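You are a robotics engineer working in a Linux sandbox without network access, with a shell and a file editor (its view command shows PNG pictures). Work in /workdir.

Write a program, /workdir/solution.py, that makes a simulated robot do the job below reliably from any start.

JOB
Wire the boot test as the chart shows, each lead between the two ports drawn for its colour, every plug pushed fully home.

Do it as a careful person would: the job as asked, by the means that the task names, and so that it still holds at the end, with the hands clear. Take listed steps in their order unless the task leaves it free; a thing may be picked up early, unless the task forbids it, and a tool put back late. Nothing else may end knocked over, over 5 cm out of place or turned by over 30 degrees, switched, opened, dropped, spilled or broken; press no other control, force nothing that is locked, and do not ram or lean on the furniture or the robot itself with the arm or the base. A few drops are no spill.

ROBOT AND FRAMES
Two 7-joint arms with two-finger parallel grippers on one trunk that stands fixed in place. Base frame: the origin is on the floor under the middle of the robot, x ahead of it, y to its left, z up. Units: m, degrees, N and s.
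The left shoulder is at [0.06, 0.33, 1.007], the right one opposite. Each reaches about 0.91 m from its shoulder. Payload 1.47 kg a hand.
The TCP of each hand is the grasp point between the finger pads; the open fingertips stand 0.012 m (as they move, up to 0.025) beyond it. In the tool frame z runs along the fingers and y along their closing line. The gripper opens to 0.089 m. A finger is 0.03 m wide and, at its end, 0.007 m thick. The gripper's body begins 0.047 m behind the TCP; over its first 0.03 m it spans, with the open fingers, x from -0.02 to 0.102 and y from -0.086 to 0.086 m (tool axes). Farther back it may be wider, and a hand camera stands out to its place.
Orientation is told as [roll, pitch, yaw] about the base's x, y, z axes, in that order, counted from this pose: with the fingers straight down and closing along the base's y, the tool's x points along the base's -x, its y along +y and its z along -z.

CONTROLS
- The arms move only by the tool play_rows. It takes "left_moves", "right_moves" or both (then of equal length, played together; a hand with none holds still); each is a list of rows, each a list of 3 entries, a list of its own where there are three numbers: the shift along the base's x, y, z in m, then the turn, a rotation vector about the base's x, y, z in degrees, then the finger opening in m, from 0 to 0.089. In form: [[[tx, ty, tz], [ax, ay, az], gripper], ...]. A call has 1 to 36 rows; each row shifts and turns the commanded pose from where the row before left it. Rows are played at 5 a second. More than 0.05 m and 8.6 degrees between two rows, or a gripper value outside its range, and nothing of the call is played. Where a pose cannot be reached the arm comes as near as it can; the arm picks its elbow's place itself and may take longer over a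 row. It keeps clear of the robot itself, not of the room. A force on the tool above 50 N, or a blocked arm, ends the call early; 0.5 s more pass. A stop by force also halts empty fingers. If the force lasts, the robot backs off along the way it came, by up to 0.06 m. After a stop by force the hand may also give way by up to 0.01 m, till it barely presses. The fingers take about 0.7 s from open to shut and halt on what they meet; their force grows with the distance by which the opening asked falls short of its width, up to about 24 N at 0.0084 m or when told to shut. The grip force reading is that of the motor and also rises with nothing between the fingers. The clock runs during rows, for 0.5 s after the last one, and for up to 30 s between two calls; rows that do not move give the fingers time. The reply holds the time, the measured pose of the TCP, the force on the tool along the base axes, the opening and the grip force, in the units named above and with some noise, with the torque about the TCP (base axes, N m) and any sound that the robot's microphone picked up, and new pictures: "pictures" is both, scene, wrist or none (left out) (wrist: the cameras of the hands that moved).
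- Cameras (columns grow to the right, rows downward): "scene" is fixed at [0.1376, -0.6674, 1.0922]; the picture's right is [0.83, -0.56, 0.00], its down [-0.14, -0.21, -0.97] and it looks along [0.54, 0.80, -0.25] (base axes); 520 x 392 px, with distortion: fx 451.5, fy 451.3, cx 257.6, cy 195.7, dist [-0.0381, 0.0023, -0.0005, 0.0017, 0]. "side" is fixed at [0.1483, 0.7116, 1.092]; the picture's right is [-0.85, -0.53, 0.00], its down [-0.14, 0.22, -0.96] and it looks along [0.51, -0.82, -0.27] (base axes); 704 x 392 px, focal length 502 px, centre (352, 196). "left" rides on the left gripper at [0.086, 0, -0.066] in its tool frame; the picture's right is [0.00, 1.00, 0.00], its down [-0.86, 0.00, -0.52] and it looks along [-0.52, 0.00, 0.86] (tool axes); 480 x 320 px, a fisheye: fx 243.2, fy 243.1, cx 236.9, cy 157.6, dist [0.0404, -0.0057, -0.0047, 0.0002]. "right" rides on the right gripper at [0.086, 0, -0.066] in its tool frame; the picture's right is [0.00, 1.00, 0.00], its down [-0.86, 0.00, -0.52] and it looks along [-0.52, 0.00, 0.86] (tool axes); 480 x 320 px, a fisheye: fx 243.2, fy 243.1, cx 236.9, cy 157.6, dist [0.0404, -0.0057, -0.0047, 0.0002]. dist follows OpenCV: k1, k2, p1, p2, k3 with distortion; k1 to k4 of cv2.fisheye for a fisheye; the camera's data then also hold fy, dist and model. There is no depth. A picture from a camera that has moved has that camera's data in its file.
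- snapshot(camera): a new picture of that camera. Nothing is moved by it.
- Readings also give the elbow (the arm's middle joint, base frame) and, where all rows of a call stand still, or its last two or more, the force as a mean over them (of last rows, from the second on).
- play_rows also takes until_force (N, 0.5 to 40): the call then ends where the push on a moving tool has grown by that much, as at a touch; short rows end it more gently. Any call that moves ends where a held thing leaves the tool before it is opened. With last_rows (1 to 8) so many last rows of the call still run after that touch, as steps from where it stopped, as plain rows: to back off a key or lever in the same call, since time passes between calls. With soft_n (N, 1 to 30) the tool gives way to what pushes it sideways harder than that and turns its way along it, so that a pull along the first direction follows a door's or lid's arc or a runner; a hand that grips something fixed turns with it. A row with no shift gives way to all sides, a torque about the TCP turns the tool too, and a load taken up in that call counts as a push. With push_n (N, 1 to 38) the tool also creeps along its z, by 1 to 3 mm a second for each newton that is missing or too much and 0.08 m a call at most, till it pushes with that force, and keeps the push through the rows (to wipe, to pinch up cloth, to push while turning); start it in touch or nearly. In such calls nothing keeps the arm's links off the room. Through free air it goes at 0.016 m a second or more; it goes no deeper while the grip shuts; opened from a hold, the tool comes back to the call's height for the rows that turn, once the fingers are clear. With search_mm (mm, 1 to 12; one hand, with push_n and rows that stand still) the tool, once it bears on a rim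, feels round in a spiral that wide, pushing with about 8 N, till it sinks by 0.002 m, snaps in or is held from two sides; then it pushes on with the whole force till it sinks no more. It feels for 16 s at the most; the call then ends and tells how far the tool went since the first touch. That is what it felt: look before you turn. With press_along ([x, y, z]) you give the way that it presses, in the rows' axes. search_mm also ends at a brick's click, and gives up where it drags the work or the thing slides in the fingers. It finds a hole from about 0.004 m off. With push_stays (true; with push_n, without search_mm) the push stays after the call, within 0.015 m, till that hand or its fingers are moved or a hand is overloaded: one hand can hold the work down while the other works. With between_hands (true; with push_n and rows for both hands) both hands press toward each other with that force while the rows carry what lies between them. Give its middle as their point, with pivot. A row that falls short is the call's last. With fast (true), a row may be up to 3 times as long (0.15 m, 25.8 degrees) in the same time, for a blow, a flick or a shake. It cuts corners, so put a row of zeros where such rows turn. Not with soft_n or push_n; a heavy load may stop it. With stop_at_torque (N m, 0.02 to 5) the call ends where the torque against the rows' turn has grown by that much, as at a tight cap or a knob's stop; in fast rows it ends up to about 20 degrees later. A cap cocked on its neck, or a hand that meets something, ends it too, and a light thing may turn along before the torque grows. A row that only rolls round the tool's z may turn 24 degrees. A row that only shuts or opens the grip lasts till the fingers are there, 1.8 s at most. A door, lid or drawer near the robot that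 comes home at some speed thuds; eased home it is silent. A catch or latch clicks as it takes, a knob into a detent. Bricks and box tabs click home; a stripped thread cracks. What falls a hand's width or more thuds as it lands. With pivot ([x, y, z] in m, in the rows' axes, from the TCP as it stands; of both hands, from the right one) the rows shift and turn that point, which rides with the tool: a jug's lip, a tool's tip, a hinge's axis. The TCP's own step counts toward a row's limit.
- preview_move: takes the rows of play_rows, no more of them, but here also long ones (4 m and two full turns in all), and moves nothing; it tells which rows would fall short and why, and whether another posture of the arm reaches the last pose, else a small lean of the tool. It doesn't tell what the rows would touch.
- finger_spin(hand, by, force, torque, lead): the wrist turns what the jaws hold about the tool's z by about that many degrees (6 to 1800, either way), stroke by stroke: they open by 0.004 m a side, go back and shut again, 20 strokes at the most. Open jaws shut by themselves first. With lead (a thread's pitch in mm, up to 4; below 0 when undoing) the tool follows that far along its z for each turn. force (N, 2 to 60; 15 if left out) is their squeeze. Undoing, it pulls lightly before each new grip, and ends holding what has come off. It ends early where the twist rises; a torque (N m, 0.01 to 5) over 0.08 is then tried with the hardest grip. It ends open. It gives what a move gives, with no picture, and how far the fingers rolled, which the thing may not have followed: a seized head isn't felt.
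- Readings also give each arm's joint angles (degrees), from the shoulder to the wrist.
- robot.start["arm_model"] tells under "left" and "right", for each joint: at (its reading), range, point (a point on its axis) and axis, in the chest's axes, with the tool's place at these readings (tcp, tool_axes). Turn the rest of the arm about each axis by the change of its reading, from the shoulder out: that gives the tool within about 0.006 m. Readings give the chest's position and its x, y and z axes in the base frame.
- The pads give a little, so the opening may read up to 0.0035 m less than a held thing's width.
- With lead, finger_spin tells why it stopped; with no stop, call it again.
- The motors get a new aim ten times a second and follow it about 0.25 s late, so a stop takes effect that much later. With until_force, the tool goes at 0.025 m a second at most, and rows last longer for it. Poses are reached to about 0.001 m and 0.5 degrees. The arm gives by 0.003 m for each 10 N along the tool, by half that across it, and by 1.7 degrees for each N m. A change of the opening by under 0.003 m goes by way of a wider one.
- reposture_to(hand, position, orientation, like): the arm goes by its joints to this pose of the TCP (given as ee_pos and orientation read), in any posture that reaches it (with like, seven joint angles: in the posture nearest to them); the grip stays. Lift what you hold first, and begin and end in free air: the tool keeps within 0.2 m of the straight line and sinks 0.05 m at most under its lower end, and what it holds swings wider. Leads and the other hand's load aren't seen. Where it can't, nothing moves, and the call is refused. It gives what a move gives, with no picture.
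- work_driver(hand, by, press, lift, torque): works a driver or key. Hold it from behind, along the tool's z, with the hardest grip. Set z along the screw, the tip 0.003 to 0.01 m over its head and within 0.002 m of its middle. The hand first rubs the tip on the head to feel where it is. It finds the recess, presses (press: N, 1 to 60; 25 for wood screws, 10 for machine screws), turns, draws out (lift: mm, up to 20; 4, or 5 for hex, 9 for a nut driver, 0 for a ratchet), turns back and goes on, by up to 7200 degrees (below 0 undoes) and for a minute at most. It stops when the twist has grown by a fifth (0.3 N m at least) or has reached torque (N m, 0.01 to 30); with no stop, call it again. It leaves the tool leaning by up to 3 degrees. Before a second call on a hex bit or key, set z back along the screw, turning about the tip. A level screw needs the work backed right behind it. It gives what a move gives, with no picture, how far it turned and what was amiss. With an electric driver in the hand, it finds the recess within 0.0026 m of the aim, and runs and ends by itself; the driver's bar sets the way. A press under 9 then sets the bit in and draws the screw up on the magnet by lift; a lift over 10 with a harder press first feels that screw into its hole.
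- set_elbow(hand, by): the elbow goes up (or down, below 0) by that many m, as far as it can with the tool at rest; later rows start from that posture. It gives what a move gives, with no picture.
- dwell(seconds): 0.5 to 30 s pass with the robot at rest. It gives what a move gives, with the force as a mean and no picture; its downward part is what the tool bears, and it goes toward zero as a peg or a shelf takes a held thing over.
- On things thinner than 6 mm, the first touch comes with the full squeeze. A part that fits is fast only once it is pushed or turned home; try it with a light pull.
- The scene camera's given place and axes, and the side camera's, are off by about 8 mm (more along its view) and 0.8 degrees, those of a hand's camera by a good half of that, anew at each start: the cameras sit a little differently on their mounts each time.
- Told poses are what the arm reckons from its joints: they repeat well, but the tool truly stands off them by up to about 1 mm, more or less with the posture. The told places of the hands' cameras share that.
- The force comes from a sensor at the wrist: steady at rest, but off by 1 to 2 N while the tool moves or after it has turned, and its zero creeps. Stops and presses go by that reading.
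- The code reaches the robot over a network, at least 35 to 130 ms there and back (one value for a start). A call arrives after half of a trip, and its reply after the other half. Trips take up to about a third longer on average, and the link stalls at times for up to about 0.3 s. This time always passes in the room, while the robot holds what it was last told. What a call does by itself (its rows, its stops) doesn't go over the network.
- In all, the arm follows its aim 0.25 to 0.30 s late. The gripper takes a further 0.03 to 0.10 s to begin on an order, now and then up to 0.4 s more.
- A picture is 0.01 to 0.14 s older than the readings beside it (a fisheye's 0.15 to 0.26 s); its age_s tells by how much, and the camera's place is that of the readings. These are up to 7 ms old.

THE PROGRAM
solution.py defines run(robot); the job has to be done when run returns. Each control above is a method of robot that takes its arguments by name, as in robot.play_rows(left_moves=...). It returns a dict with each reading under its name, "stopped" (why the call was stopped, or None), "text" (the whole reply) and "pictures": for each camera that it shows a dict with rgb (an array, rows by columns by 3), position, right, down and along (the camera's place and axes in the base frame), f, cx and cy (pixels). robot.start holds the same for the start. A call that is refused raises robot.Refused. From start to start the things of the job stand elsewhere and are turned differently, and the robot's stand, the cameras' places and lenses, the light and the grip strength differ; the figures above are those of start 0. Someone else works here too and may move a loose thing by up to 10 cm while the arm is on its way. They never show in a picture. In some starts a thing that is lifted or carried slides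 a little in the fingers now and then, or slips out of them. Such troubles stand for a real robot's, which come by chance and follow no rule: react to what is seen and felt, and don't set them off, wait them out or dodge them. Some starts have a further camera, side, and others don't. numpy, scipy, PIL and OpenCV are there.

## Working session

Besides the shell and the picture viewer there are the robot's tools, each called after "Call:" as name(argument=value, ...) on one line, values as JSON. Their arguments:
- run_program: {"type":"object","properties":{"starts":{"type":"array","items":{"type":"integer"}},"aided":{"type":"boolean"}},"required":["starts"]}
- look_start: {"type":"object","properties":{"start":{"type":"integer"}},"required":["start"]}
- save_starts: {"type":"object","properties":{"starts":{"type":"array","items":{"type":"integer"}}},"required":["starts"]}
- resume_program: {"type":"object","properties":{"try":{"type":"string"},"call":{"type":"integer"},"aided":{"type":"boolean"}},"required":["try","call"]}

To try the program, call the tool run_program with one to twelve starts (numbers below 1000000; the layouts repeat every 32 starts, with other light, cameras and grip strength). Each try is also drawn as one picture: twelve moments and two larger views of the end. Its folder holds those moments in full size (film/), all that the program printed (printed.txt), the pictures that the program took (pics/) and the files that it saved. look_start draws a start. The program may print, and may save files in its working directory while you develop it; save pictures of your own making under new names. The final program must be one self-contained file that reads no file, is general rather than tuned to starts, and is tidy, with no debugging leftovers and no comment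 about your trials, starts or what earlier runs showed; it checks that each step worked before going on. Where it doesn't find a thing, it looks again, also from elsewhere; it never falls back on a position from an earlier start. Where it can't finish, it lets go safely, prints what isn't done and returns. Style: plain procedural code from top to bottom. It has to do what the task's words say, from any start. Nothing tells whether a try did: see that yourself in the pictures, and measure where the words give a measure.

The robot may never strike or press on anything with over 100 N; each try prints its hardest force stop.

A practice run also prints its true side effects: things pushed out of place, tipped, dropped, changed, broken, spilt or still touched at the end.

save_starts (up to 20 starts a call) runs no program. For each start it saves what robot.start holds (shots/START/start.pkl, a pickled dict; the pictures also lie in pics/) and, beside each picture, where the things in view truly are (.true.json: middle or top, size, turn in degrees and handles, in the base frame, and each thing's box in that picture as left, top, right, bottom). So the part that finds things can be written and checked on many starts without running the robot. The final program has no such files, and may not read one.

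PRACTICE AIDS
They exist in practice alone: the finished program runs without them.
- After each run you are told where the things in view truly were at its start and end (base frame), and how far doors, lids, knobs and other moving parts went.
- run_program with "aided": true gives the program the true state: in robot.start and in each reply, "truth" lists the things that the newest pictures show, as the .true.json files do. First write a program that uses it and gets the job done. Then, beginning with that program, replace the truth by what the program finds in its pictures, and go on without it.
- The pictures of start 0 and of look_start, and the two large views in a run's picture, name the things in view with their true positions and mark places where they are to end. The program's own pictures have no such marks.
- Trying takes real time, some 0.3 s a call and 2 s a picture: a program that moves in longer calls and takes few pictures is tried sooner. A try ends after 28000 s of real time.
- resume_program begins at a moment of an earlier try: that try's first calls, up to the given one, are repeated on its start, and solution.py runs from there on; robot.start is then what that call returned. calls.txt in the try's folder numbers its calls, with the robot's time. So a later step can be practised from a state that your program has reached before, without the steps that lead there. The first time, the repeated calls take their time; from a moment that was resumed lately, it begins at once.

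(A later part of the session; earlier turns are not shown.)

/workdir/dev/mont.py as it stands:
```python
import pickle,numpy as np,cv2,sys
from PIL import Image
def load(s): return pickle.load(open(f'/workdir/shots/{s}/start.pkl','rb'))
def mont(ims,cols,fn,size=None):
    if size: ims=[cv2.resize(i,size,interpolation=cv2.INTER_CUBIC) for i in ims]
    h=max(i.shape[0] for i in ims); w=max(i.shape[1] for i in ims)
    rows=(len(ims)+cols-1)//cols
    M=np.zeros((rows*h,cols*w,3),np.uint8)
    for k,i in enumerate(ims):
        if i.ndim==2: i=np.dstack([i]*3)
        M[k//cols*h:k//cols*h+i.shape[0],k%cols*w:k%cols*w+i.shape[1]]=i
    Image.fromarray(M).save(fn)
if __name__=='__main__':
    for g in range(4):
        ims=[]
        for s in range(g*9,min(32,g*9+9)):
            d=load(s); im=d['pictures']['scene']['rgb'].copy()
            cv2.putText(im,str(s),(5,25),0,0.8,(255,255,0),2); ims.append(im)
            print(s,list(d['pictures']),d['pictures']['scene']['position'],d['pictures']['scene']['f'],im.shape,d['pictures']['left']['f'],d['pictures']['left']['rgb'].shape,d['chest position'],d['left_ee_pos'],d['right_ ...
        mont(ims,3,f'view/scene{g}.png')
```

View /workdir/view/scene0.png

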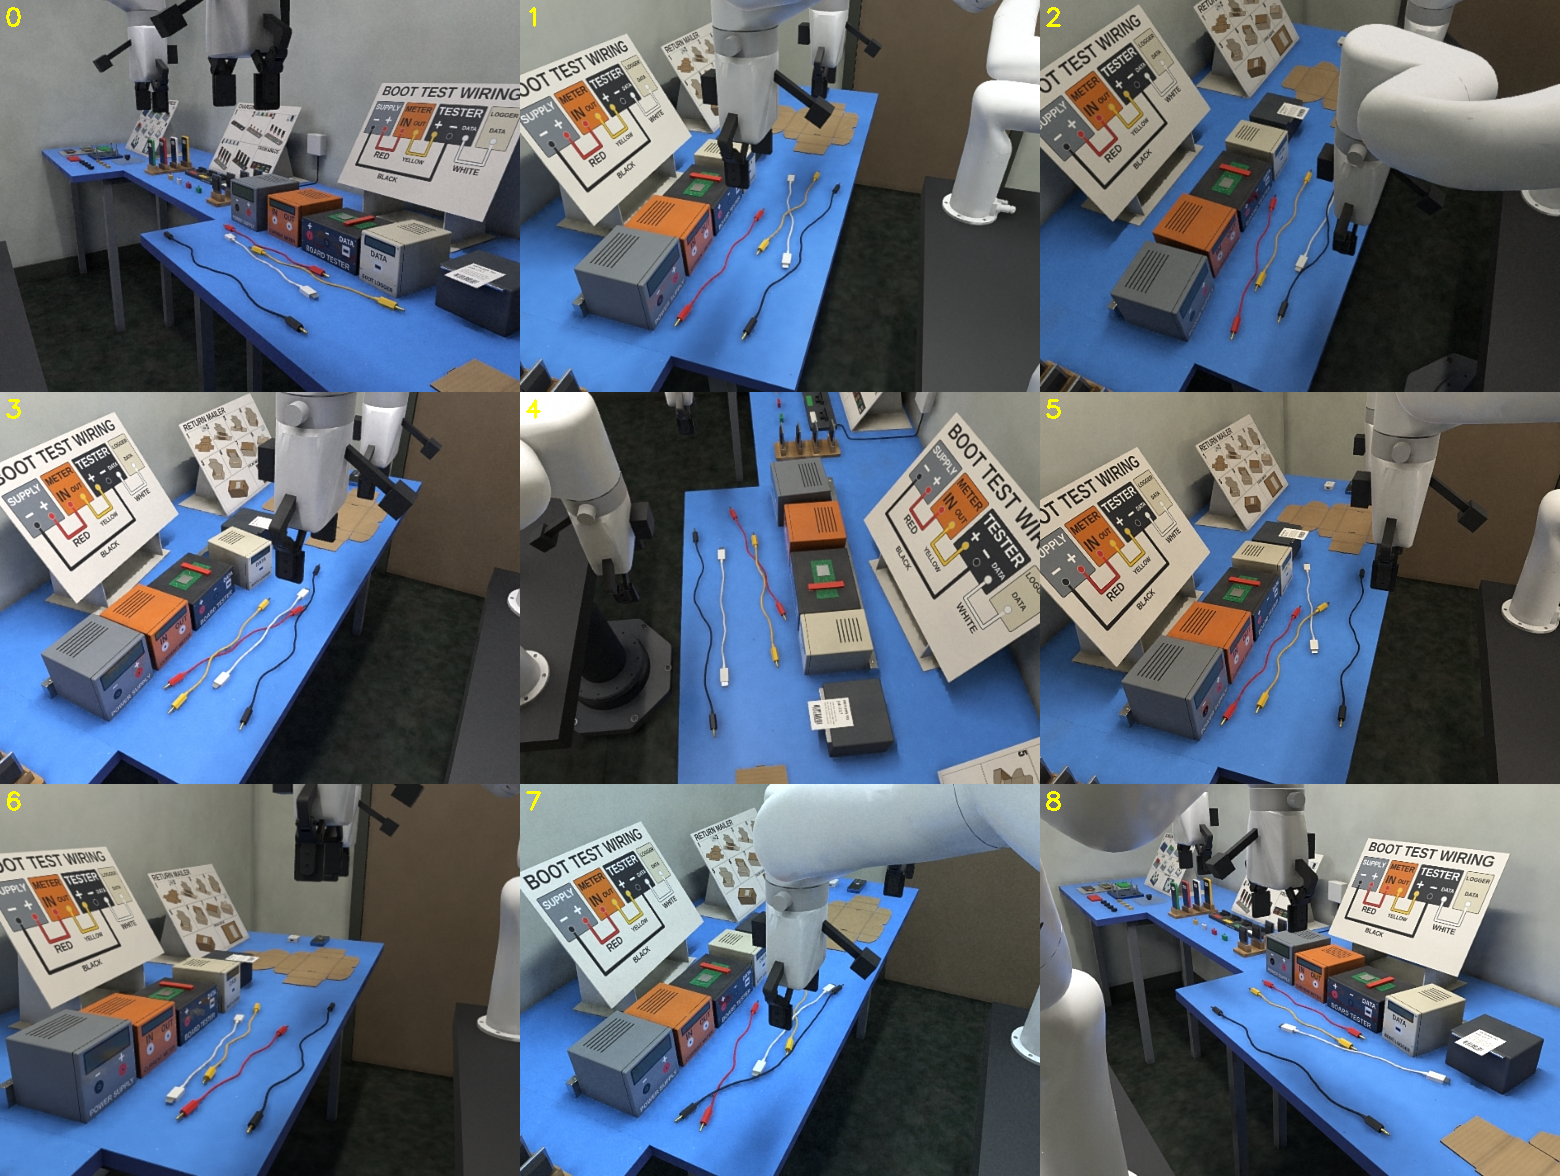

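```bash
cd /workdir; python3 - <<'E'
import sys; sys.path.insert(0,'dev')
from mont import *
import json
for g in range(4):
    ims=[]
    for s in range(g*8,g*8+8):
        d=load(s); im=d['pictures']['side']['rgb'].copy()
        cv2.putText(im,str(s),(5,25),0,0.8,(255,255,0),2); ims.append(im)
    mont(ims,2,f'view/side{g}.png')
d=load(0)
Image.fromarray(cv2.resize(d['pictures']['side']['rgb'][40:380,40:480],None,fx=3.5,fy=3.5,interpolation=cv2.INTER_CUBIC)).save('view/a.png')
for s in range(32):
    th={}
    for c in ['scene','side','left','right']:
        for t in json.load(open(f'shots/{s}/pics/000_{c}.true.json'))['things']:
            th[(t['name'],tuple(t['centre']))]=t
    print(s,[(k[0],k[1],t.get('yaw')) for k,t in th.items() if k[0] in('power supply','current meter')], sorted(set(k[0] for k in th if 'plug' not in k[0] and 'lead' not in k[0]))if s<2 else '')
    print('    ',[(k[0][0],k[1][:2],t.get('yaw'),)+((k[1][2],t.get('tilt')) if t.get('tilt')!=90 or k[1][2]>0.7465 else ()) for k,t in th.items() if 'plug' in k[0]])
E
```

```text
0 [('power supply', (0.747, 0.252, 0.795), -90.0), ('current meter', (0.765, 0.112, 0.788), -90.0)] ['address label', 'brown mailer left inner wall', 'current meter', 'power supply']
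     [('r', (0.637, 0.249), 2.0), ('r', (0.65, -0.083), -178.0), ('y', (0.612, 0.084), 9.0), ('y', (0.661, -0.244), -171.0), ('w', (0.607, 0.19), -5.0), ('w', (0.582, -0.134), 175.0), ('b', (0.491, 0.282), 1.0), ('b', (0.497, -0.21), -179.0)]
1 [('power supply', (0.665, 0.145, 0.795), -90.0), ('current meter', (0.665, 0.012, 0.788), -90.0)] ['address label', 'boot logger', 'current meter', 'power supply']
     [('r', (0.567, 0.167), -6.0), ('r', (0.533, -0.163), 174.0), ('y', (0.492, -0.047), -8.0), ('y', (0.443, -0.374), 178.0), ('w', (0.431, -0.025), 9.0), ('w', (0.506, -0.34), -170.0), ('b', (0.447, 0.16), -8.0), ('b', (0.38, -0.328), 172.0)]
2 [('power supply', (0.75, 0.255, 0.795), -86.0), ('current meter', (0.765, 0.112, 0.788), -90.0)] 
     [('r', (0.611, 0.257), 11.0), ('r', (0.674, -0.069), -169.0), ('y', (0.611, 0.148), 3.0), ('y', (0.627, -0.183), -177.0), ('w', (0.549, 0.073), -2.0), ('w', (0.539, -0.252), 178.0), ('b', (0.542, 0.193), 4.0), ('b', (0.576, -0.297), -176.0)]
3 [] 
     [('r', (0.656, 0.232), -15.0), ('r', (0.534, -0.075), 159.0), ('y', (0.618, 0.272), -2.0), ('y', (0.613, -0.059), 177.0), ('w', (0.578, 0.187), -5.0), ('w', (0.55, -0.137), 174.0), ('b', (0.493, 0.243), 8.0), ('b', (0.561, -0.244), -172.0)]
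4 [('power supply', (0.697, 0.1, 0.795), -87.0), ('current meter', (0.715, -0.038, 0.788), -90.0)] 
     [('r', (0.522, 0.093), 17.0), ('r', (0.621, -0.223), -163.0), ('y', (0.573, -0.003), 4.0, 0.746, 87), ('y', (0.596, -0.334), -175.0), ('w', (0.49, -0.042), 0.0), ('w', (0.487, -0.367), 180.0), ('b', (0.425, 0.025), 4.0), ('b', (0.463, -0.465), -176.0)]
5 [] 
     [('r', (0.626, 0.145), -6.0), ('r', (0.593, -0.185), 174.0), ('y', (0.577, 0.102), -3.0), ('y', (0.537, -0.222), 156.0, 0.746, 87), ('w', (0.523, -0.077), 18.0), ('w', (0.627, -0.385), -161.0), ('b', (0.427, 0.087), 6.0), ('b', (0.475, -0.403), -174.0)]
6 [] 
     [('r', (0.534, 0.182), -7.0), ('r', (0.493, -0.147), 173.0), ('y', (0.549, 0.08), 7.0), ('y', (0.588, -0.249), -165.0), ('w', (0.572, 0.15), 3.0), ('w', (0.6, -0.173), -170.0), ('b', (0.433, 0.174), 0.0), ('b', (0.431, -0.318), 180.0)]
7 [('power supply', (0.765, 0.095, 0.795), -90.0), ('current meter', (0.765, -0.038, 0.788), -90.0)] 
     [('r', (0.592, 0.114), 12.0), ('r', (0.661, -0.21), -168.0), ('y', (0.536, -0.112), 13.0), ('y', (0.614, -0.435), -166.0), ('w', (0.565, -0.034), 4.0), ('w', (0.531, -0.354), 165.0), ('b', (0.631, 0.117), -14.0), ('b', (0.51, -0.36), 166.0)]
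8 [('power supply', (0.715, 0.145, 0.795), -90.0), ('current meter', (0.715, 0.012, 0.788), -90.0)] 
     [('r', (0.601, 0.126), 2.0), ('r', (0.611, -0.206), -178.0), ('y', (0.549, 0.103), 3.0), ('y', (0.567, -0.228), -177.0), ('w', (0.511, -0.097), 20.0), ('w', (0.624, -0.402), -160.0), ('b', (0.423, 0.064), 3.0), ('b', (0.446, -0.428), -177.0)]
9 [('power supply', (0.715, 0.095, 0.795), -90.0)] 
     [('r', (0.535, 0.106), 6.0, 0.746, 89), ('r', (0.622, -0.213), -156.0), ('y', (0.563, -0.024), 2.0, 0.746, 87), ('y', (0.611, -0.352), -170.0), ('w', (0.483, -0.089), 12.0), ('w', (0.552, -0.407), -168.0), ('b', (0.517, 0.042), 10.0), ('b', (0.604, -0.442), -170.0)]
10 [] 
     [('r', (0.596, 0.183), -2.0), ('r', (0.586, -0.149), 178.0), ('y', (0.557, 0.014), 2.0), ('y', (0.568, -0.318), -178.0), ('w', (0.498, 0.17), -1.0), ('w', (0.494, -0.155), 179.0), ('b', (0.539, 0.165), -8.0), ('b', (0.474, -0.322), 172.0)]
11 [('power supply', (0.715, 0.195, 0.795), -90.0)] 
     [('r', (0.573, 0.239), 8.0), ('r', (0.622, -0.089), -172.0), ('y', (0.575, 0.016), 4.0), ('y', (0.599, -0.315), -176.0), ('w', (0.526, 0.074), -6.0), ('w', (0.49, -0.249), 174.0), ('b', (0.45, 0.129), 1.0), ('b', (0.457, -0.363), -179.0)]
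12 [] 
     [('r', (0.633, 0.217), 1.0), ('r', (0.673, -0.111), -165.0, 0.75, 93), ('y', (0.675, 0.064), -1.0), ('y', (0.668, -0.268), 179.0), ('w', (0.607, 0.122), 8.0), ('w', (0.649, -0.2), -169.0), ('b', (0.584, 0.189), -2.0), ('b', (0.564, -0.302), 178.0)]
13 [('power supply', (0.665, 0.245, 0.795), -90.0)] 
     [('r', (0.517, 0.282), 1.0), ('r', (0.469, -0.042), 154.0, 0.746, 87), ('y', (0.574, 0.154), -11.0), ('y', (0.511, -0.172), 168.0), ('w', (0.489, 0.065), 0.0), ('w', (0.496, -0.261), -179.0), ('b', (0.533, 0.216), -12.0), ('b', (0.423, -0.263), 167.0)]
14 [] 
     [('r', (0.644, 0.281), 0.0), ('r', (0.644, -0.051), 180.0), ('y', (0.557, 0.214), 9.0), ('y', (0.61, -0.114), -171.0), ('w', (0.531, 0.067), -3.0), ('w', (0.513, -0.258), 177.0), ('b', (0.505, 0.182), 7.0), ('b', (0.561, -0.307), -173.0)]
15 [('power supply', (0.763, 0.252, 0.795), -90.0), ('current meter', (0.765, 0.112, 0.788), -90.0)] 
     [('r', (0.618, 0.297), 3.0), ('r', (0.638, -0.034), -177.0), ('y', (0.616, 0.135), 1.0), ('y', (0.619, -0.196), -179.0), ('w', (0.533, 0.099), 4.0), ('w', (0.558, -0.225), -176.0), ('b', (0.526, 0.279), -6.0), ('b', (0.479, -0.211), 174.0)]
16 [] 
     [('r', (0.589, 0.201), 0.0), ('r', (0.589, -0.131), -180.0), ('y', (0.55, 0.106), 5.0), ('y', (0.582, -0.224), -175.0), ('w', (0.496, 0.046), 5.0), ('w', (0.524, -0.278), -175.0), ('b', (0.535, 0.238), -7.0), ('b', (0.474, -0.25), 173.0)]
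17 [] 
     [('r', (0.58, 0.326), 3.0), ('r', (0.598, -0.005), -175.0), ('y', (0.486, 0.11), 8.0), ('y', (0.541, -0.217), -178.0), ('w', (0.569, 0.211), -4.0), ('w', (0.493, -0.102), 161.0, 0.745, 89), ('b', (0.504, 0.248), 15.0), ('b', (0.634, -0.23), -163.0)]
18 [('power supply', (0.765, 0.095, 0.795), -90.0), ('current meter', (0.765, -0.038, 0.788), -90.0)] 
     [('r', (0.668, 0.086), -4.0), ('r', (0.643, -0.245), 176.0), ('y', (0.592, -0.096), -2.0), ('y', (0.56, -0.426), 175.0), ('w', (0.56, 0.092), 12.0), ('w', (0.562, -0.226), 164.0, 0.745, 86), ('b', (0.603, 0.132), -8.0), ('b', (0.527, -0.351), 171.0)]
19 [('power supply', (0.708, 0.203, 0.795), -89.0), ('current meter', (0.715, 0.062, 0.788), -90.0)] 
     [('r', (0.52, 0.199), -4.0), ('r', (0.616, -0.11), -157.0), ('y', (0.598, 0.103), -23.0), ('y', (0.613, -0.209), -154.0), ('w', (0.525, 0.044), 6.0), ('w', (0.557, -0.279), -174.0), ('b', (0.481, 0.135), 2.0), ('b', (0.498, -0.356), -178.0)]
20 [] 
     [('r', (0.546, 0.223), 13.0), ('r', (0.648, -0.092), -165.0), ('y', (0.618, 0.242), -3.0), ('y', (0.584, -0.086), -176.0), ('w', (0.537, 0.048), 7.0), ('w', (0.576, -0.275), -173.0), ('b', (0.506, 0.206), 2.0), ('b', (0.521, -0.286), -178.0)]
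21 [('power supply', (0.705, 0.25, 0.795), -87.0), ('current meter', (0.715, 0.112, 0.788), -90.0)] 
     [('r', (0.514, 0.209), 3.0), ('r', (0.608, -0.106), -152.0), ('y', (0.581, 0.23), -7.0), ('y', (0.549, -0.1), 174.0), ('w', (0.48, 0.036), 4.0), ('w', (0.503, -0.288), -176.0), ('b', (0.456, 0.205), 0.0), ('b', (0.458, -0.287), -180.0)]
22 [('power supply', (0.715, 0.245, 0.795), -90.0)] 
     [('r', (0.613, 0.253), 0.0), ('r', (0.611, -0.079), 180.0), ('y', (0.575, 0.148), 1.0), ('y', (0.581, -0.184), -179.0), ('w', (0.534, 0.218), 0.0), ('w', (0.533, -0.107), -180.0), ('b', (0.466, 0.164), 9.0), ('b', (0.54, -0.324), -171.0)]
23 [('current meter', (0.715, 0.162, 0.788), -90.0), ('power supply', (0.713, 0.307, 0.795), -87.0)] 
     [('r', (0.601, 0.349), 3.0), ('r', (0.619, 0.017), -177.0), ('y', (0.632, 0.18), -17.0, 0.746, 87), ('y', (0.568, -0.146), 171.0), ('w', (0.528, 0.096), -2.0), ('w', (0.519, -0.229), 178.0), ('b', (0.564, 0.305), -12.0), ('b', (0.463, -0.176), 168.0)]
24 [('power supply', (0.665, 0.095, 0.795), -90.0), ('current meter', (0.665, -0.038, 0.788), -90.0)] 
     [('r', (0.548, 0.072), 3.0), ('r', (0.567, -0.259), -177.0), ('y', (0.518, -0.041), -2.0), ('y', (0.507, -0.372), 178.0), ('w', (0.503, 0.023), -12.0), ('w', (0.434, -0.294), 168.0), ('b', (0.391, 0.12), 2.0), ('b', (0.404, -0.371), -178.0)]
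25 [('power supply', (0.698, 0.102, 0.795), -89.0)] 
     [('r', (0.569, 0.139), 3.0), ('r', (0.587, -0.192), -176.0), ('y', (0.551, 0.055), 6.0), ('y', (0.584, -0.276), -174.0), ('w', (0.52, -0.004), -2.0), ('w', (0.51, -0.329), 178.0), ('b', (0.432, 0.06), 8.0), ('b', (0.502, -0.427), -172.0)]
26 [('power supply', (0.765, 0.295, 0.795), -90.0), ('current meter', (0.765, 0.162, 0.788), -90.0)] 
     [('r', (0.636, 0.289), -16.0), ('r', (0.541, -0.028), 169.0), ('y', (0.671, 0.184), -5.0), ('y', (0.641, -0.146), 175.0), ('w', (0.6, 0.056), -10.0), ('w', (0.578, -0.267), -180.0), ('b', (0.58, 0.303), -12.0), ('b', (0.482, -0.179), 168.0)]
27 [('power supply', (0.665, 0.295, 0.795), -90.0), ('current meter', (0.665, 0.162, 0.788), -90.0)] 
     [('r', (0.526, 0.301), 7.0), ('r', (0.564, -0.028), -173.0), ('y', (0.525, 0.164), 2.0), ('y', (0.536, -0.168), -178.0), ('w', (0.424, 0.129), 6.0), ('w', (0.471, -0.193), -167.0, 0.745, 87), ('b', (0.504, 0.226), -9.0), ('b', (0.434, -0.257), 174.0)]
28 [('power supply', (0.665, 0.245, 0.795), -90.0), ('current meter', (0.665, 0.112, 0.788), -90.0)] 
     [('r', (0.572, 0.265), -2.0), ('r', (0.559, -0.067), 178.0), ('y', (0.479, 0.227), 5.0), ('y', (0.513, -0.103), -178.0), ('w', (0.446, 0.108), 2.0), ('w', (0.467, -0.215), -170.0, 0.745, 87), ('b', (0.524, 0.159), -4.0), ('b', (0.43, -0.305), 171.0)]
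29 [('power supply', (0.665, 0.145, 0.795), -90.0)] 
     [('r', (0.526, 0.186), 8.0), ('r', (0.572, -0.143), -172.0), ('y', (0.475, 0.097), 2.0), ('y', (0.486, -0.235), -178.0), ('w', (0.424, -0.043), 5.0), ('w', (0.451, -0.367), -175.0), ('b', (0.53, 0.071), -4.0), ('b', (0.5, -0.42), 176.0)]
30 [('power supply', (0.765, 0.145, 0.795), -90.0), ('current meter', (0.765, 0.012, 0.788), -90.0)] 
     [('r', (0.619, 0.148), -6.0), ('r', (0.586, -0.183), 174.0), ('y', (0.676, 0.141), -1.0), ('y', (0.672, -0.191), 179.0), ('w', (0.557, 0.084), -2.0), ('w', (0.546, -0.241), 178.0), ('b', (0.539, 0.188), 13.0), ('b', (0.652, -0.291), -167.0)]
31 [('power supply', (0.653, 0.253, 0.795), -89.0), ('current meter', (0.665, 0.112, 0.788), -90.0)] 
     [('r', (0.503, 0.251), -3.0), ('r', (0.487, -0.08), 177.0), ('y', (0.521, 0.133), 5.0), ('y', (0.549, -0.198), -175.0), ('w', (0.458, 0.156), 2.0), ('w', (0.471, -0.168), -178.0), ('b', (0.403, 0.143), 10.0), ('b', (0.484, -0.342), -170.0)]
```

View /workdir/view/a.png

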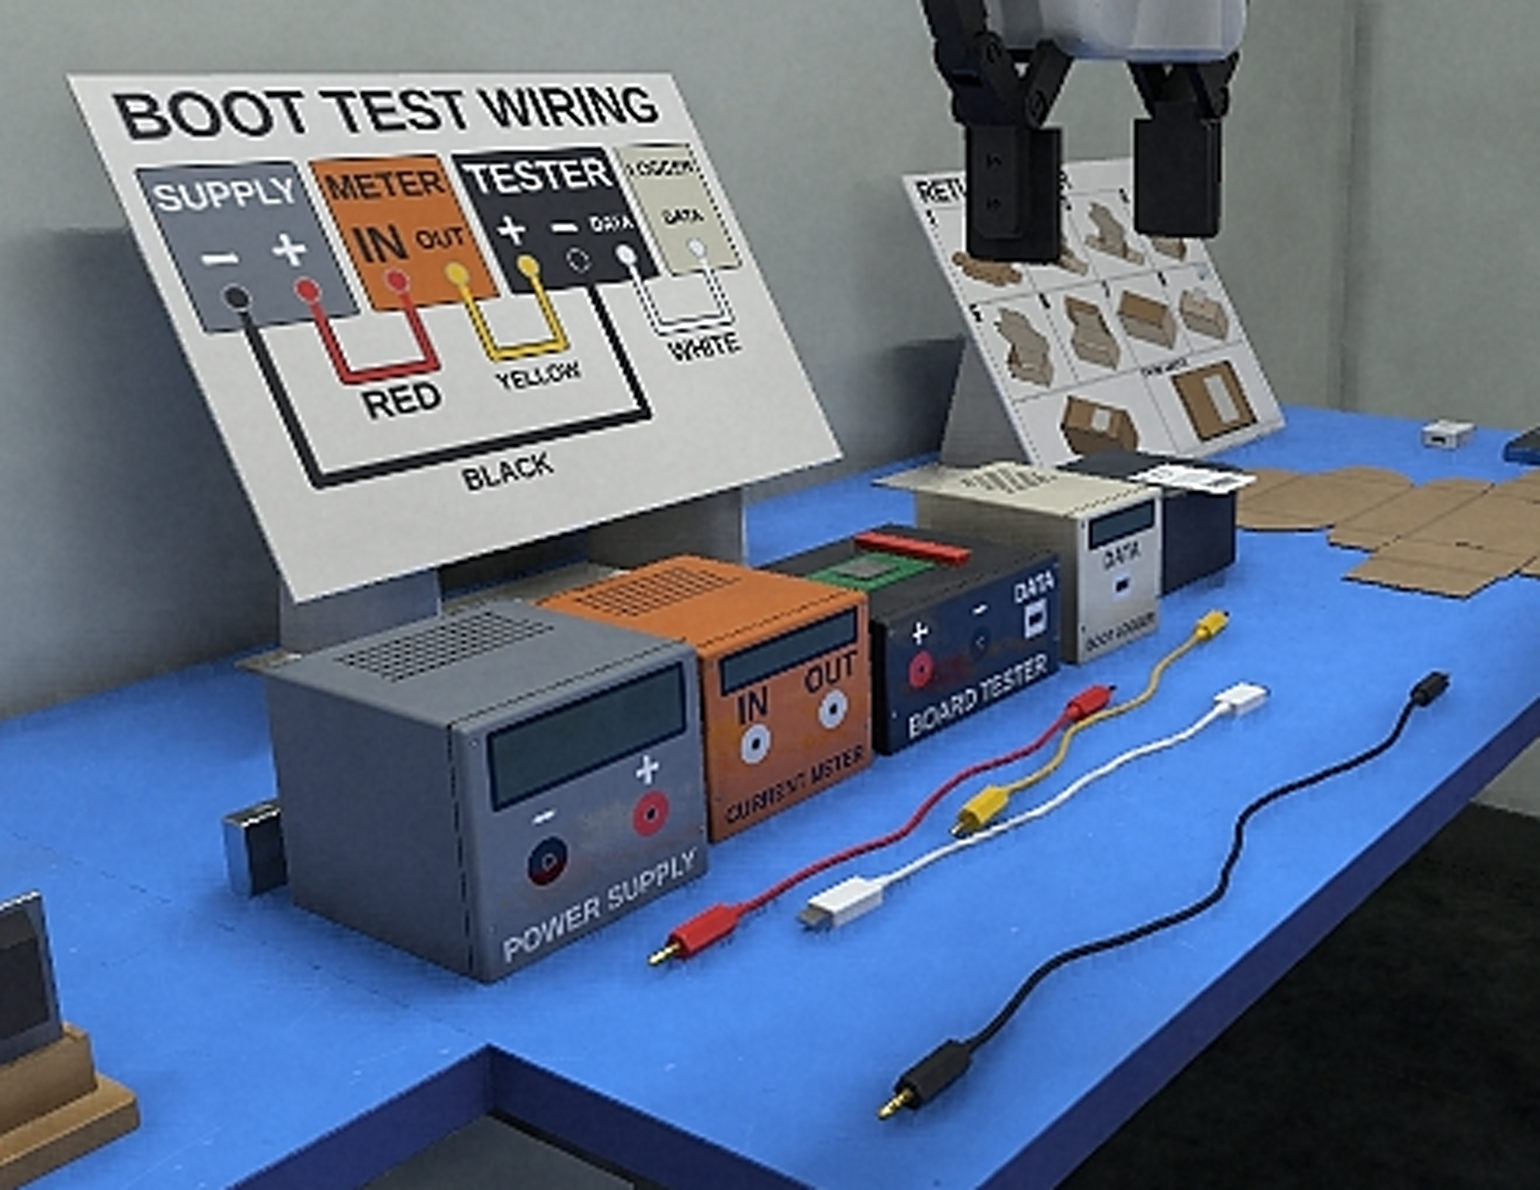

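View /workdir/view/side1.png

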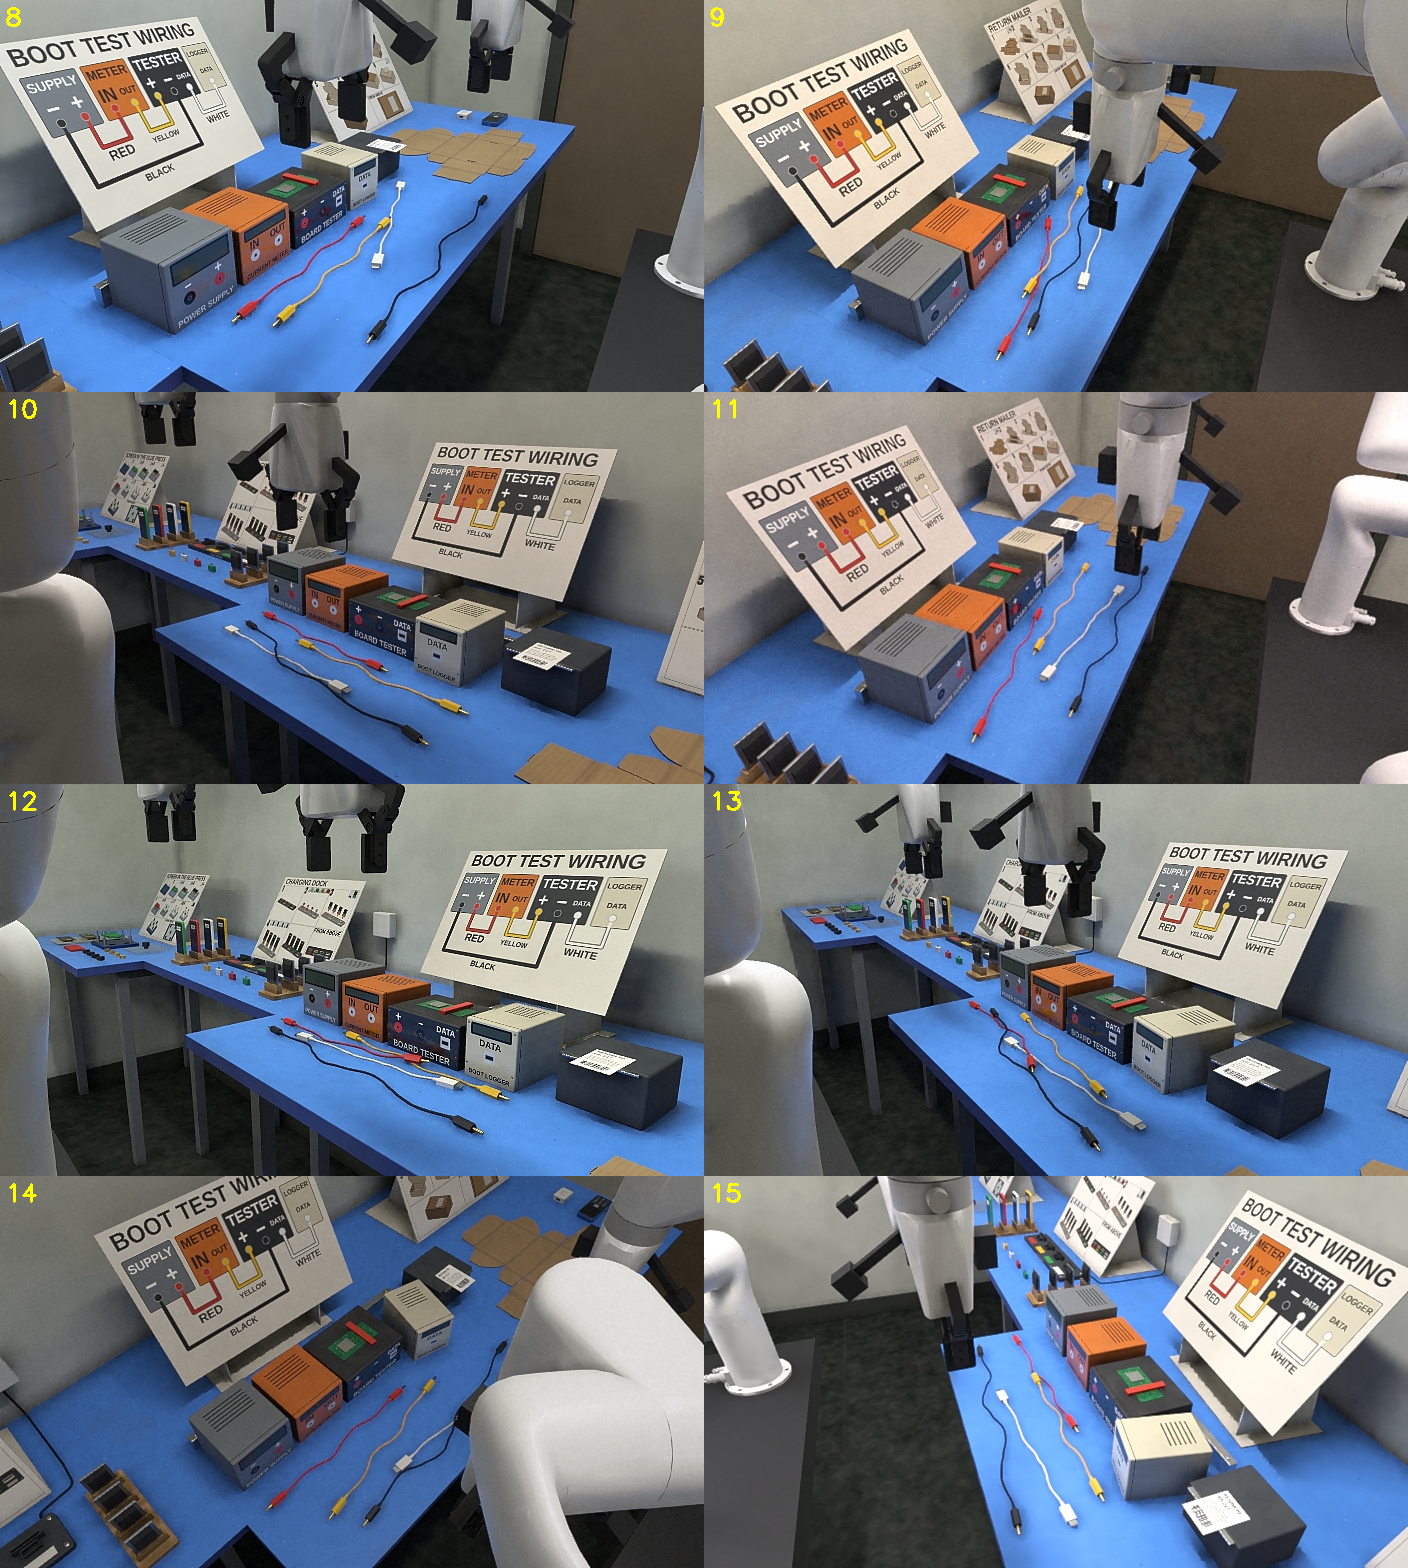

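```bash
cd /workdir; python3 - <<'E'
import sys; sys.path.insert(0,'dev')
from mont import *
ims=[]
for s in list(range(1,8))+list(range(16,32)):
    d=load(s); im=d['pictures']['side']['rgb'].copy()
    cv2.putText(im,str(s),(5,25),0,0.8,(255,255,0),2); ims.append(im)
mont(ims,4,'view/a.png',(480,267))
E
cat > solution.py <<'E'
import pickle
import numpy as np
from scipy.spatial.transform import Rotation as Rot

DOWN = np.diag([-1.0, 1.0, -1.0])

def tool(roll=0, pitch=0, yaw=0):
    return Rot.from_euler('xyz', [roll, pitch, yaw], degrees=True).as_matrix() @ DOWN

def run(robot):
    st = {'r': robot.start}
    log = []
    def pose(h):
        r = st['r']
        return np.array(r[h + '_ee_pos']), tool(*r[h + '_orientation'])
    def go(h, p, R, g, **kw):
        p0, R0 = pose(h)
        d = np.array(p) - p0
        rv = Rot.from_matrix(R @ R0.T).as_rotvec(degrees=True)
        n = int(max(1, np.ceil(np.linalg.norm(d) / 0.04), np.ceil(np.linalg.norm(rv) / 8)))
        rows = [[list(d / n), list(rv / n), g]] * n + [[[0, 0, 0], [0, 0, 0], g]] * 2
        st['r'] = r = robot.play_rows(**{h + '_moves': rows}, **kw)
        print(h, np.round(p, 4), r[h + '_ee_pos'], r[h + '_orientation'], r[h + '_joint angles'], r['stopped'], r['time'])
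        log.append(r)
        return r
    r = go('left', [0.55, 0.25, 0.90], tool(0, -10, 0), 0.089, pictures='wrist')
    print(r['text'])
    go('left', [0.63, 0.25, 0.83], tool(0, -30, 0), 0.089, pictures='both')
    go('left', [0.65, 0.112, 0.83], tool(0, -30, 0), 0.089, pictures='wrist')
    go('left', [0.607, 0.19, 0.80], tool(0, 0, 90), 0.03, pictures='both')
    go('left', [0.607, 0.2, 0.80], tool(0, 0, 0), 0.089, pictures='wrist')
    go('left', [0.607, 0.2, 0.79], tool(0, -30, -90), 0.089, pictures='both')
    go('left', [0.45, 0.35, 1.0], tool(0, 0, 0), 0.0, pictures='wrist')
    go('right', [0.55, -0.1, 0.90], tool(0, -10, 0), 0.089, pictures='wrist')
    go('right', [0.65, -0.03, 0.83], tool(0, -30, 0), 0.089, pictures='wrist')
    go('right', [0.67, -0.09, 0.81], tool(0, -40, 0), 0.089, pictures='wrist')
    go('right', [0.65, -0.19, 0.81], tool(0, -40, 0), 0.089, pictures='both')
    go('right', [0.582, -0.134, 0.80], tool(0, 0, -90), 0.03, pictures='both')
    go('right', [0.582, -0.134, 0.80], tool(0, 0, 0), 0.089, pictures='wrist')
    go('right', [0.582, -0.144, 0.79], tool(0, -30, 90), 0.089, pictures='both')
    pickle.dump(log, open('log.pkl', 'wb'))
E
```

```text
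(no output)
```

View /workdir/view/a.png

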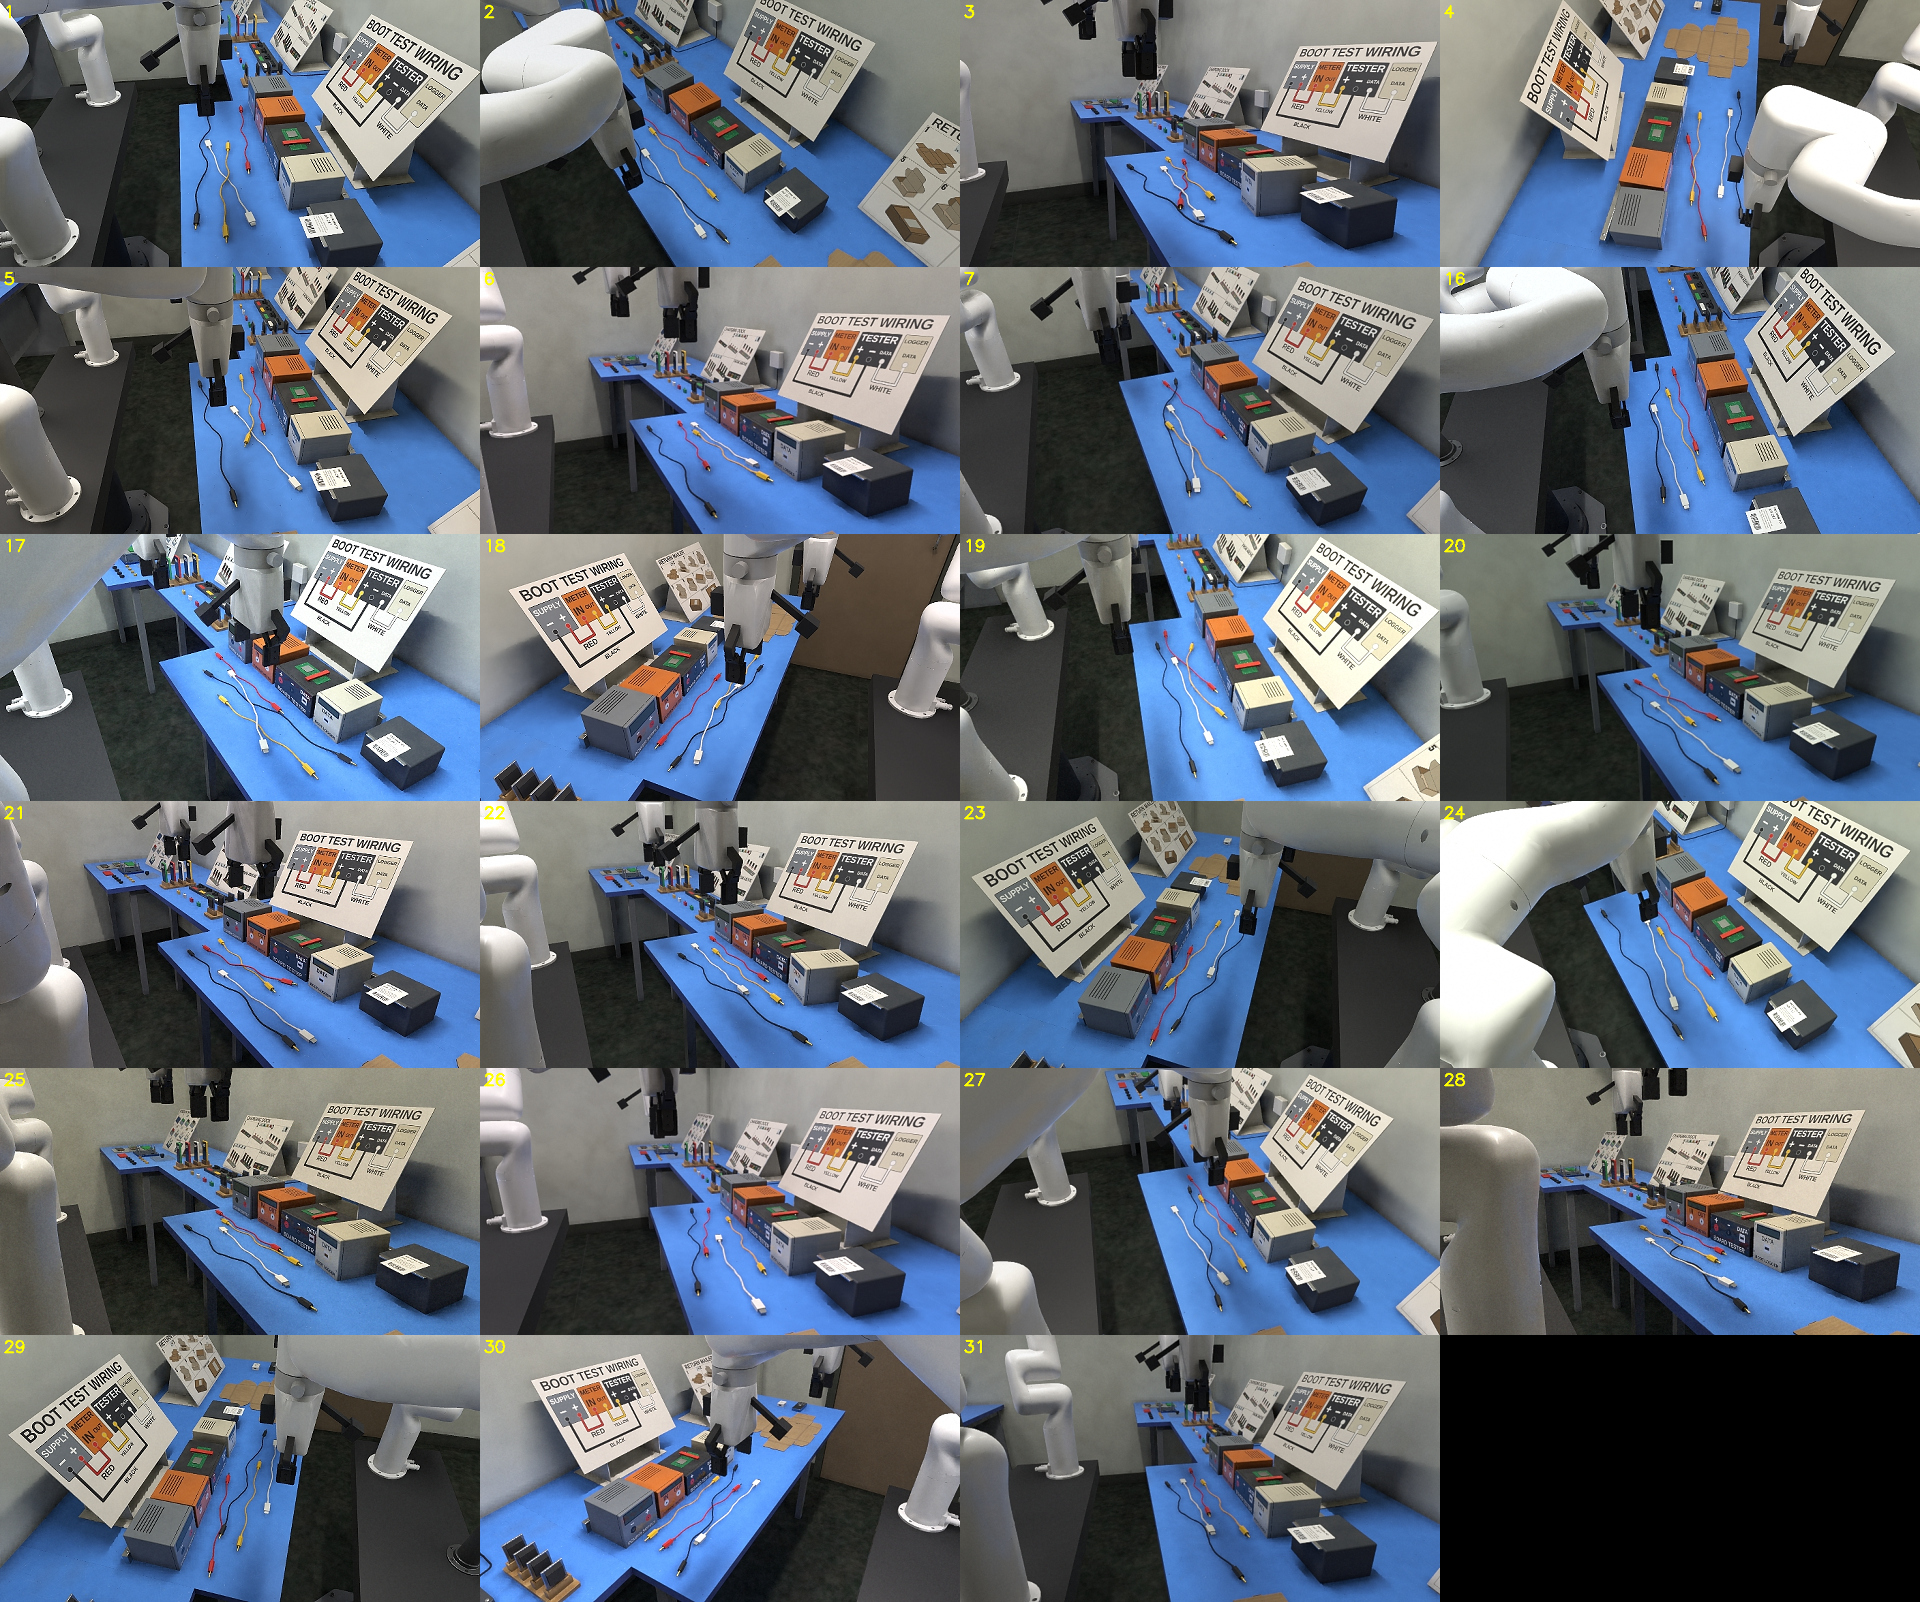

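Call:
run_program(starts=[0], aided=true)

```text
start 0: the program ran to its end; ended at 36 s after 14 calls; force stops 0; side effects: none; picture: runs/003_start0/film.png
truly, at the start (base frame, m): red lead middle [0.643, 0.083, 0.742]; red plug middle [0.637, 0.249, 0.746], turned 2.0 degrees; red plug middle [0.65, -0.083, 0.746], turned -178.0 degrees; yellow lead middle [0.637, -0.08, 0.742]; yellow plug middle [0.612, 0.084, 0.746], turned 9.0 degrees; yellow plug middle [0.661, -0.244, 0.746], turned -171.0 degrees; white lead middle [0.595, 0.028, 0.742]; white plug middle [0.607, 0.19, 0.744], turned -5.0 degrees; white plug middle [0.582, -0.134, 0.744], turned 175.0 degrees; black lead middle [0.494, 0.036, 0.742]; black plug middle [0.491, 0.282, 0.746], turned 1.0 degrees; black plug middle [0.497, -0.21, 0.746], turned -179.0 degrees; power supply middle [0.747, 0.252, 0.795], turned -90.0 degrees; current meter middle [0.765, 0.112, 0.788], turned -90.0 degrees; address label middle [0.73, -0.335, 0.815], turned -90.0 degrees; brown mailer left inner wall middle [0.597, -0.427, 0.741], turned to -0.0 degrees (shut 90.0, open 0.0)
truly, at the end (base frame, m): red lead middle [0.643, 0.083, 0.742]; red plug middle [0.637, 0.249, 0.746], turned 2.0 degrees; red plug middle [0.65, -0.083, 0.746], turned -178.0 degrees; yellow lead middle [0.637, -0.08, 0.742]; yellow plug middle [0.612, 0.084, 0.746], turned 9.0 degrees; yellow plug middle [0.661, -0.244, 0.746], turned -171.0 degrees; white lead middle [0.595, 0.028, 0.742]; white plug middle [0.607, 0.19, 0.744], turned -5.0 degrees; white plug middle [0.582, -0.134, 0.744], turned 175.0 degrees; black lead middle [0.494, 0.036, 0.742]; black plug middle [0.491, 0.282, 0.746],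 turned 1.0 degrees; black plug middle [0.497, -0.21, 0.746], turned -179.0 degrees; boot logger middle [0.758, -0.184, 0.788], turned -93.0 degrees; board tester middle [0.765, -0.041, 0.782], turned -90.0 degrees; address label middle [0.73, -0.335, 0.815], turned -90.0 degrees; label feeder middle [0.776, -0.335, 0.777], turned -90.0 degrees
truly, parts that move: brown mailer left inner wall turns from 90 (shut) to 0 (open) degrees: -0 at the start, -0 to -0 on the way, -0 at the end
5] None 2.0
time: 2.0
left_ee_pos: [0.55, 0.2499, 0.9004]
left_orientation: [0.1, -9.9, -0.1]
left_wrist_force: [0.2, 0.1, 0.0]
left_mean force: [0.79, -0.48, -0.11]
left_ft_torque: [-0.01, 0.03, 0.0]
left_gripper_width: 0.0887
left_finger_force: 0.1
left_joint angles: [70.5, 7.2, -61.5, 127.3, 7.2, 39.7, -175.5]
left_elbow: [0.1241, 0.287, 1.294]
right_ee_pos: [0.416, -0.203, 1.0762]
right_orientation: [0.0, 0.0, 0.0]
right_wrist_force: [-0.1, 0.0, 0.1]
right_mean force: [-0.11, 0.06, -0.02]
right_ft_torque: [-0.01, -0.03, 0.0]
right_gripper_width: 0.0887
right_finger_force: 0.1
right_joint angles: [80.2, -31.6, -45.7, 117.7, -22.1, 85.8, -139.3]
right_elbow: [0.0761, -0.457, 1.2762]
left joints allow a turn about the tool's z of: [0.0, -360.0]
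chest position: [0.0, -0.0001, 1.0068]
chest axes: [[1.0, 0.0, 0.0], [0.0, 1.0, 0.0], [0.0, 0.0, 1.0]]
left [0.63 0.25 0.83] [0.6306, 0.2498, 0.8302] [-0.3, -30.2, 0.2] [26.8, 21.0, -17.1, 130.0, 7.2, 0.2, -174.7] None 3.7
left [0.65  0.112 0.83 ] [0.6491, 0.1124, 0.8296] [-0.1, -29.9, 0.1] [44.0, 29.7, -23.7, 116.2, -7.0, 9.0, -147.3] None 5.5
left [0.607 0.19  0.8  ] [0.6073, 0.1905, 0.7995] [0.0, 0.0, 90.0] [42.6, 34.7, -32.3, 104.1, 24.2, 48.1, -91.5] None 8.9
left [0.607 0.2   0.8  ] [0.6077, 0.1999, 0.7994] [0.3, -0.1, 0.0] [27.3, 30.7, -15.4, 105.5, 10.6, 45.2, -173.6] None 12.3
left [0.607 0.2   0.79 ] [0.6067, 0.1992, 0.7934] [-6.3, -15.6, -45.8] [-56.8, 86.3, 87.9, 109.4, -82.5, 70.7, -175.2] None 15.2
left [0.45 0.35 1.  ] [0.4504, 0.3511, 1.001] [-0.1, -0.2, -0.2] [-88.7, 66.3, 119.4, 123.1, -54.0, 98.8, -136.6] None 18.6
right [ 0.55 -0.1   0.9 ] [0.5495, -0.1005, 0.8993] [0.0, -10.1, 0.0] [81.7, 21.5, -59.2, 116.3, 20.1, 44.6, -167.6] None 21.0
right [ 0.65 -0.03  0.83] [0.6499, -0.0293, 0.8306] [0.0, -29.8, 0.1] [63.8, 40.3, -37.3, 105.5, 18.0, 16.6, -157.6] None 22.9
right [ 0.67 -0.09  0.81] [0.6701, -0.0902, 0.8098] [-0.2, -40.3, 0.1] [57.2, 41.5, -34.4, 115.0, 10.5, -5.2, -153.9] None 24.3
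right [ 0.65 -0.19  0.81] [0.6497, -0.1897, 0.8108] [0.2, -39.9, -0.1] [42.1, 31.9, -27.4, 128.0, 1.3, -14.5, -158.3] None 25.9
right [ 0.582 -0.134  0.8  ] [0.5824, -0.1336, 0.8] [0.3, 0.1, -90.0] [57.0, 36.7, -41.5, 105.7, 31.4, 49.3, -89.8] None 29.5
right [ 0.582 -0.134  0.8  ] [0.5824, -0.1344, 0.7999] [-0.5, -0.1, -0.2] [42.8, 31.4, -24.6, 106.5, 16.9, 45.8, -170.3] None 33.0
right [ 0.582 -0.144  0.79 ] [0.582, -0.1396, 0.7943] [6.3, -18.4, 52.7] [-53.2, 86.1, 87.1, 112.8, -83.0, 66.9, -175.5] None 36.0
```

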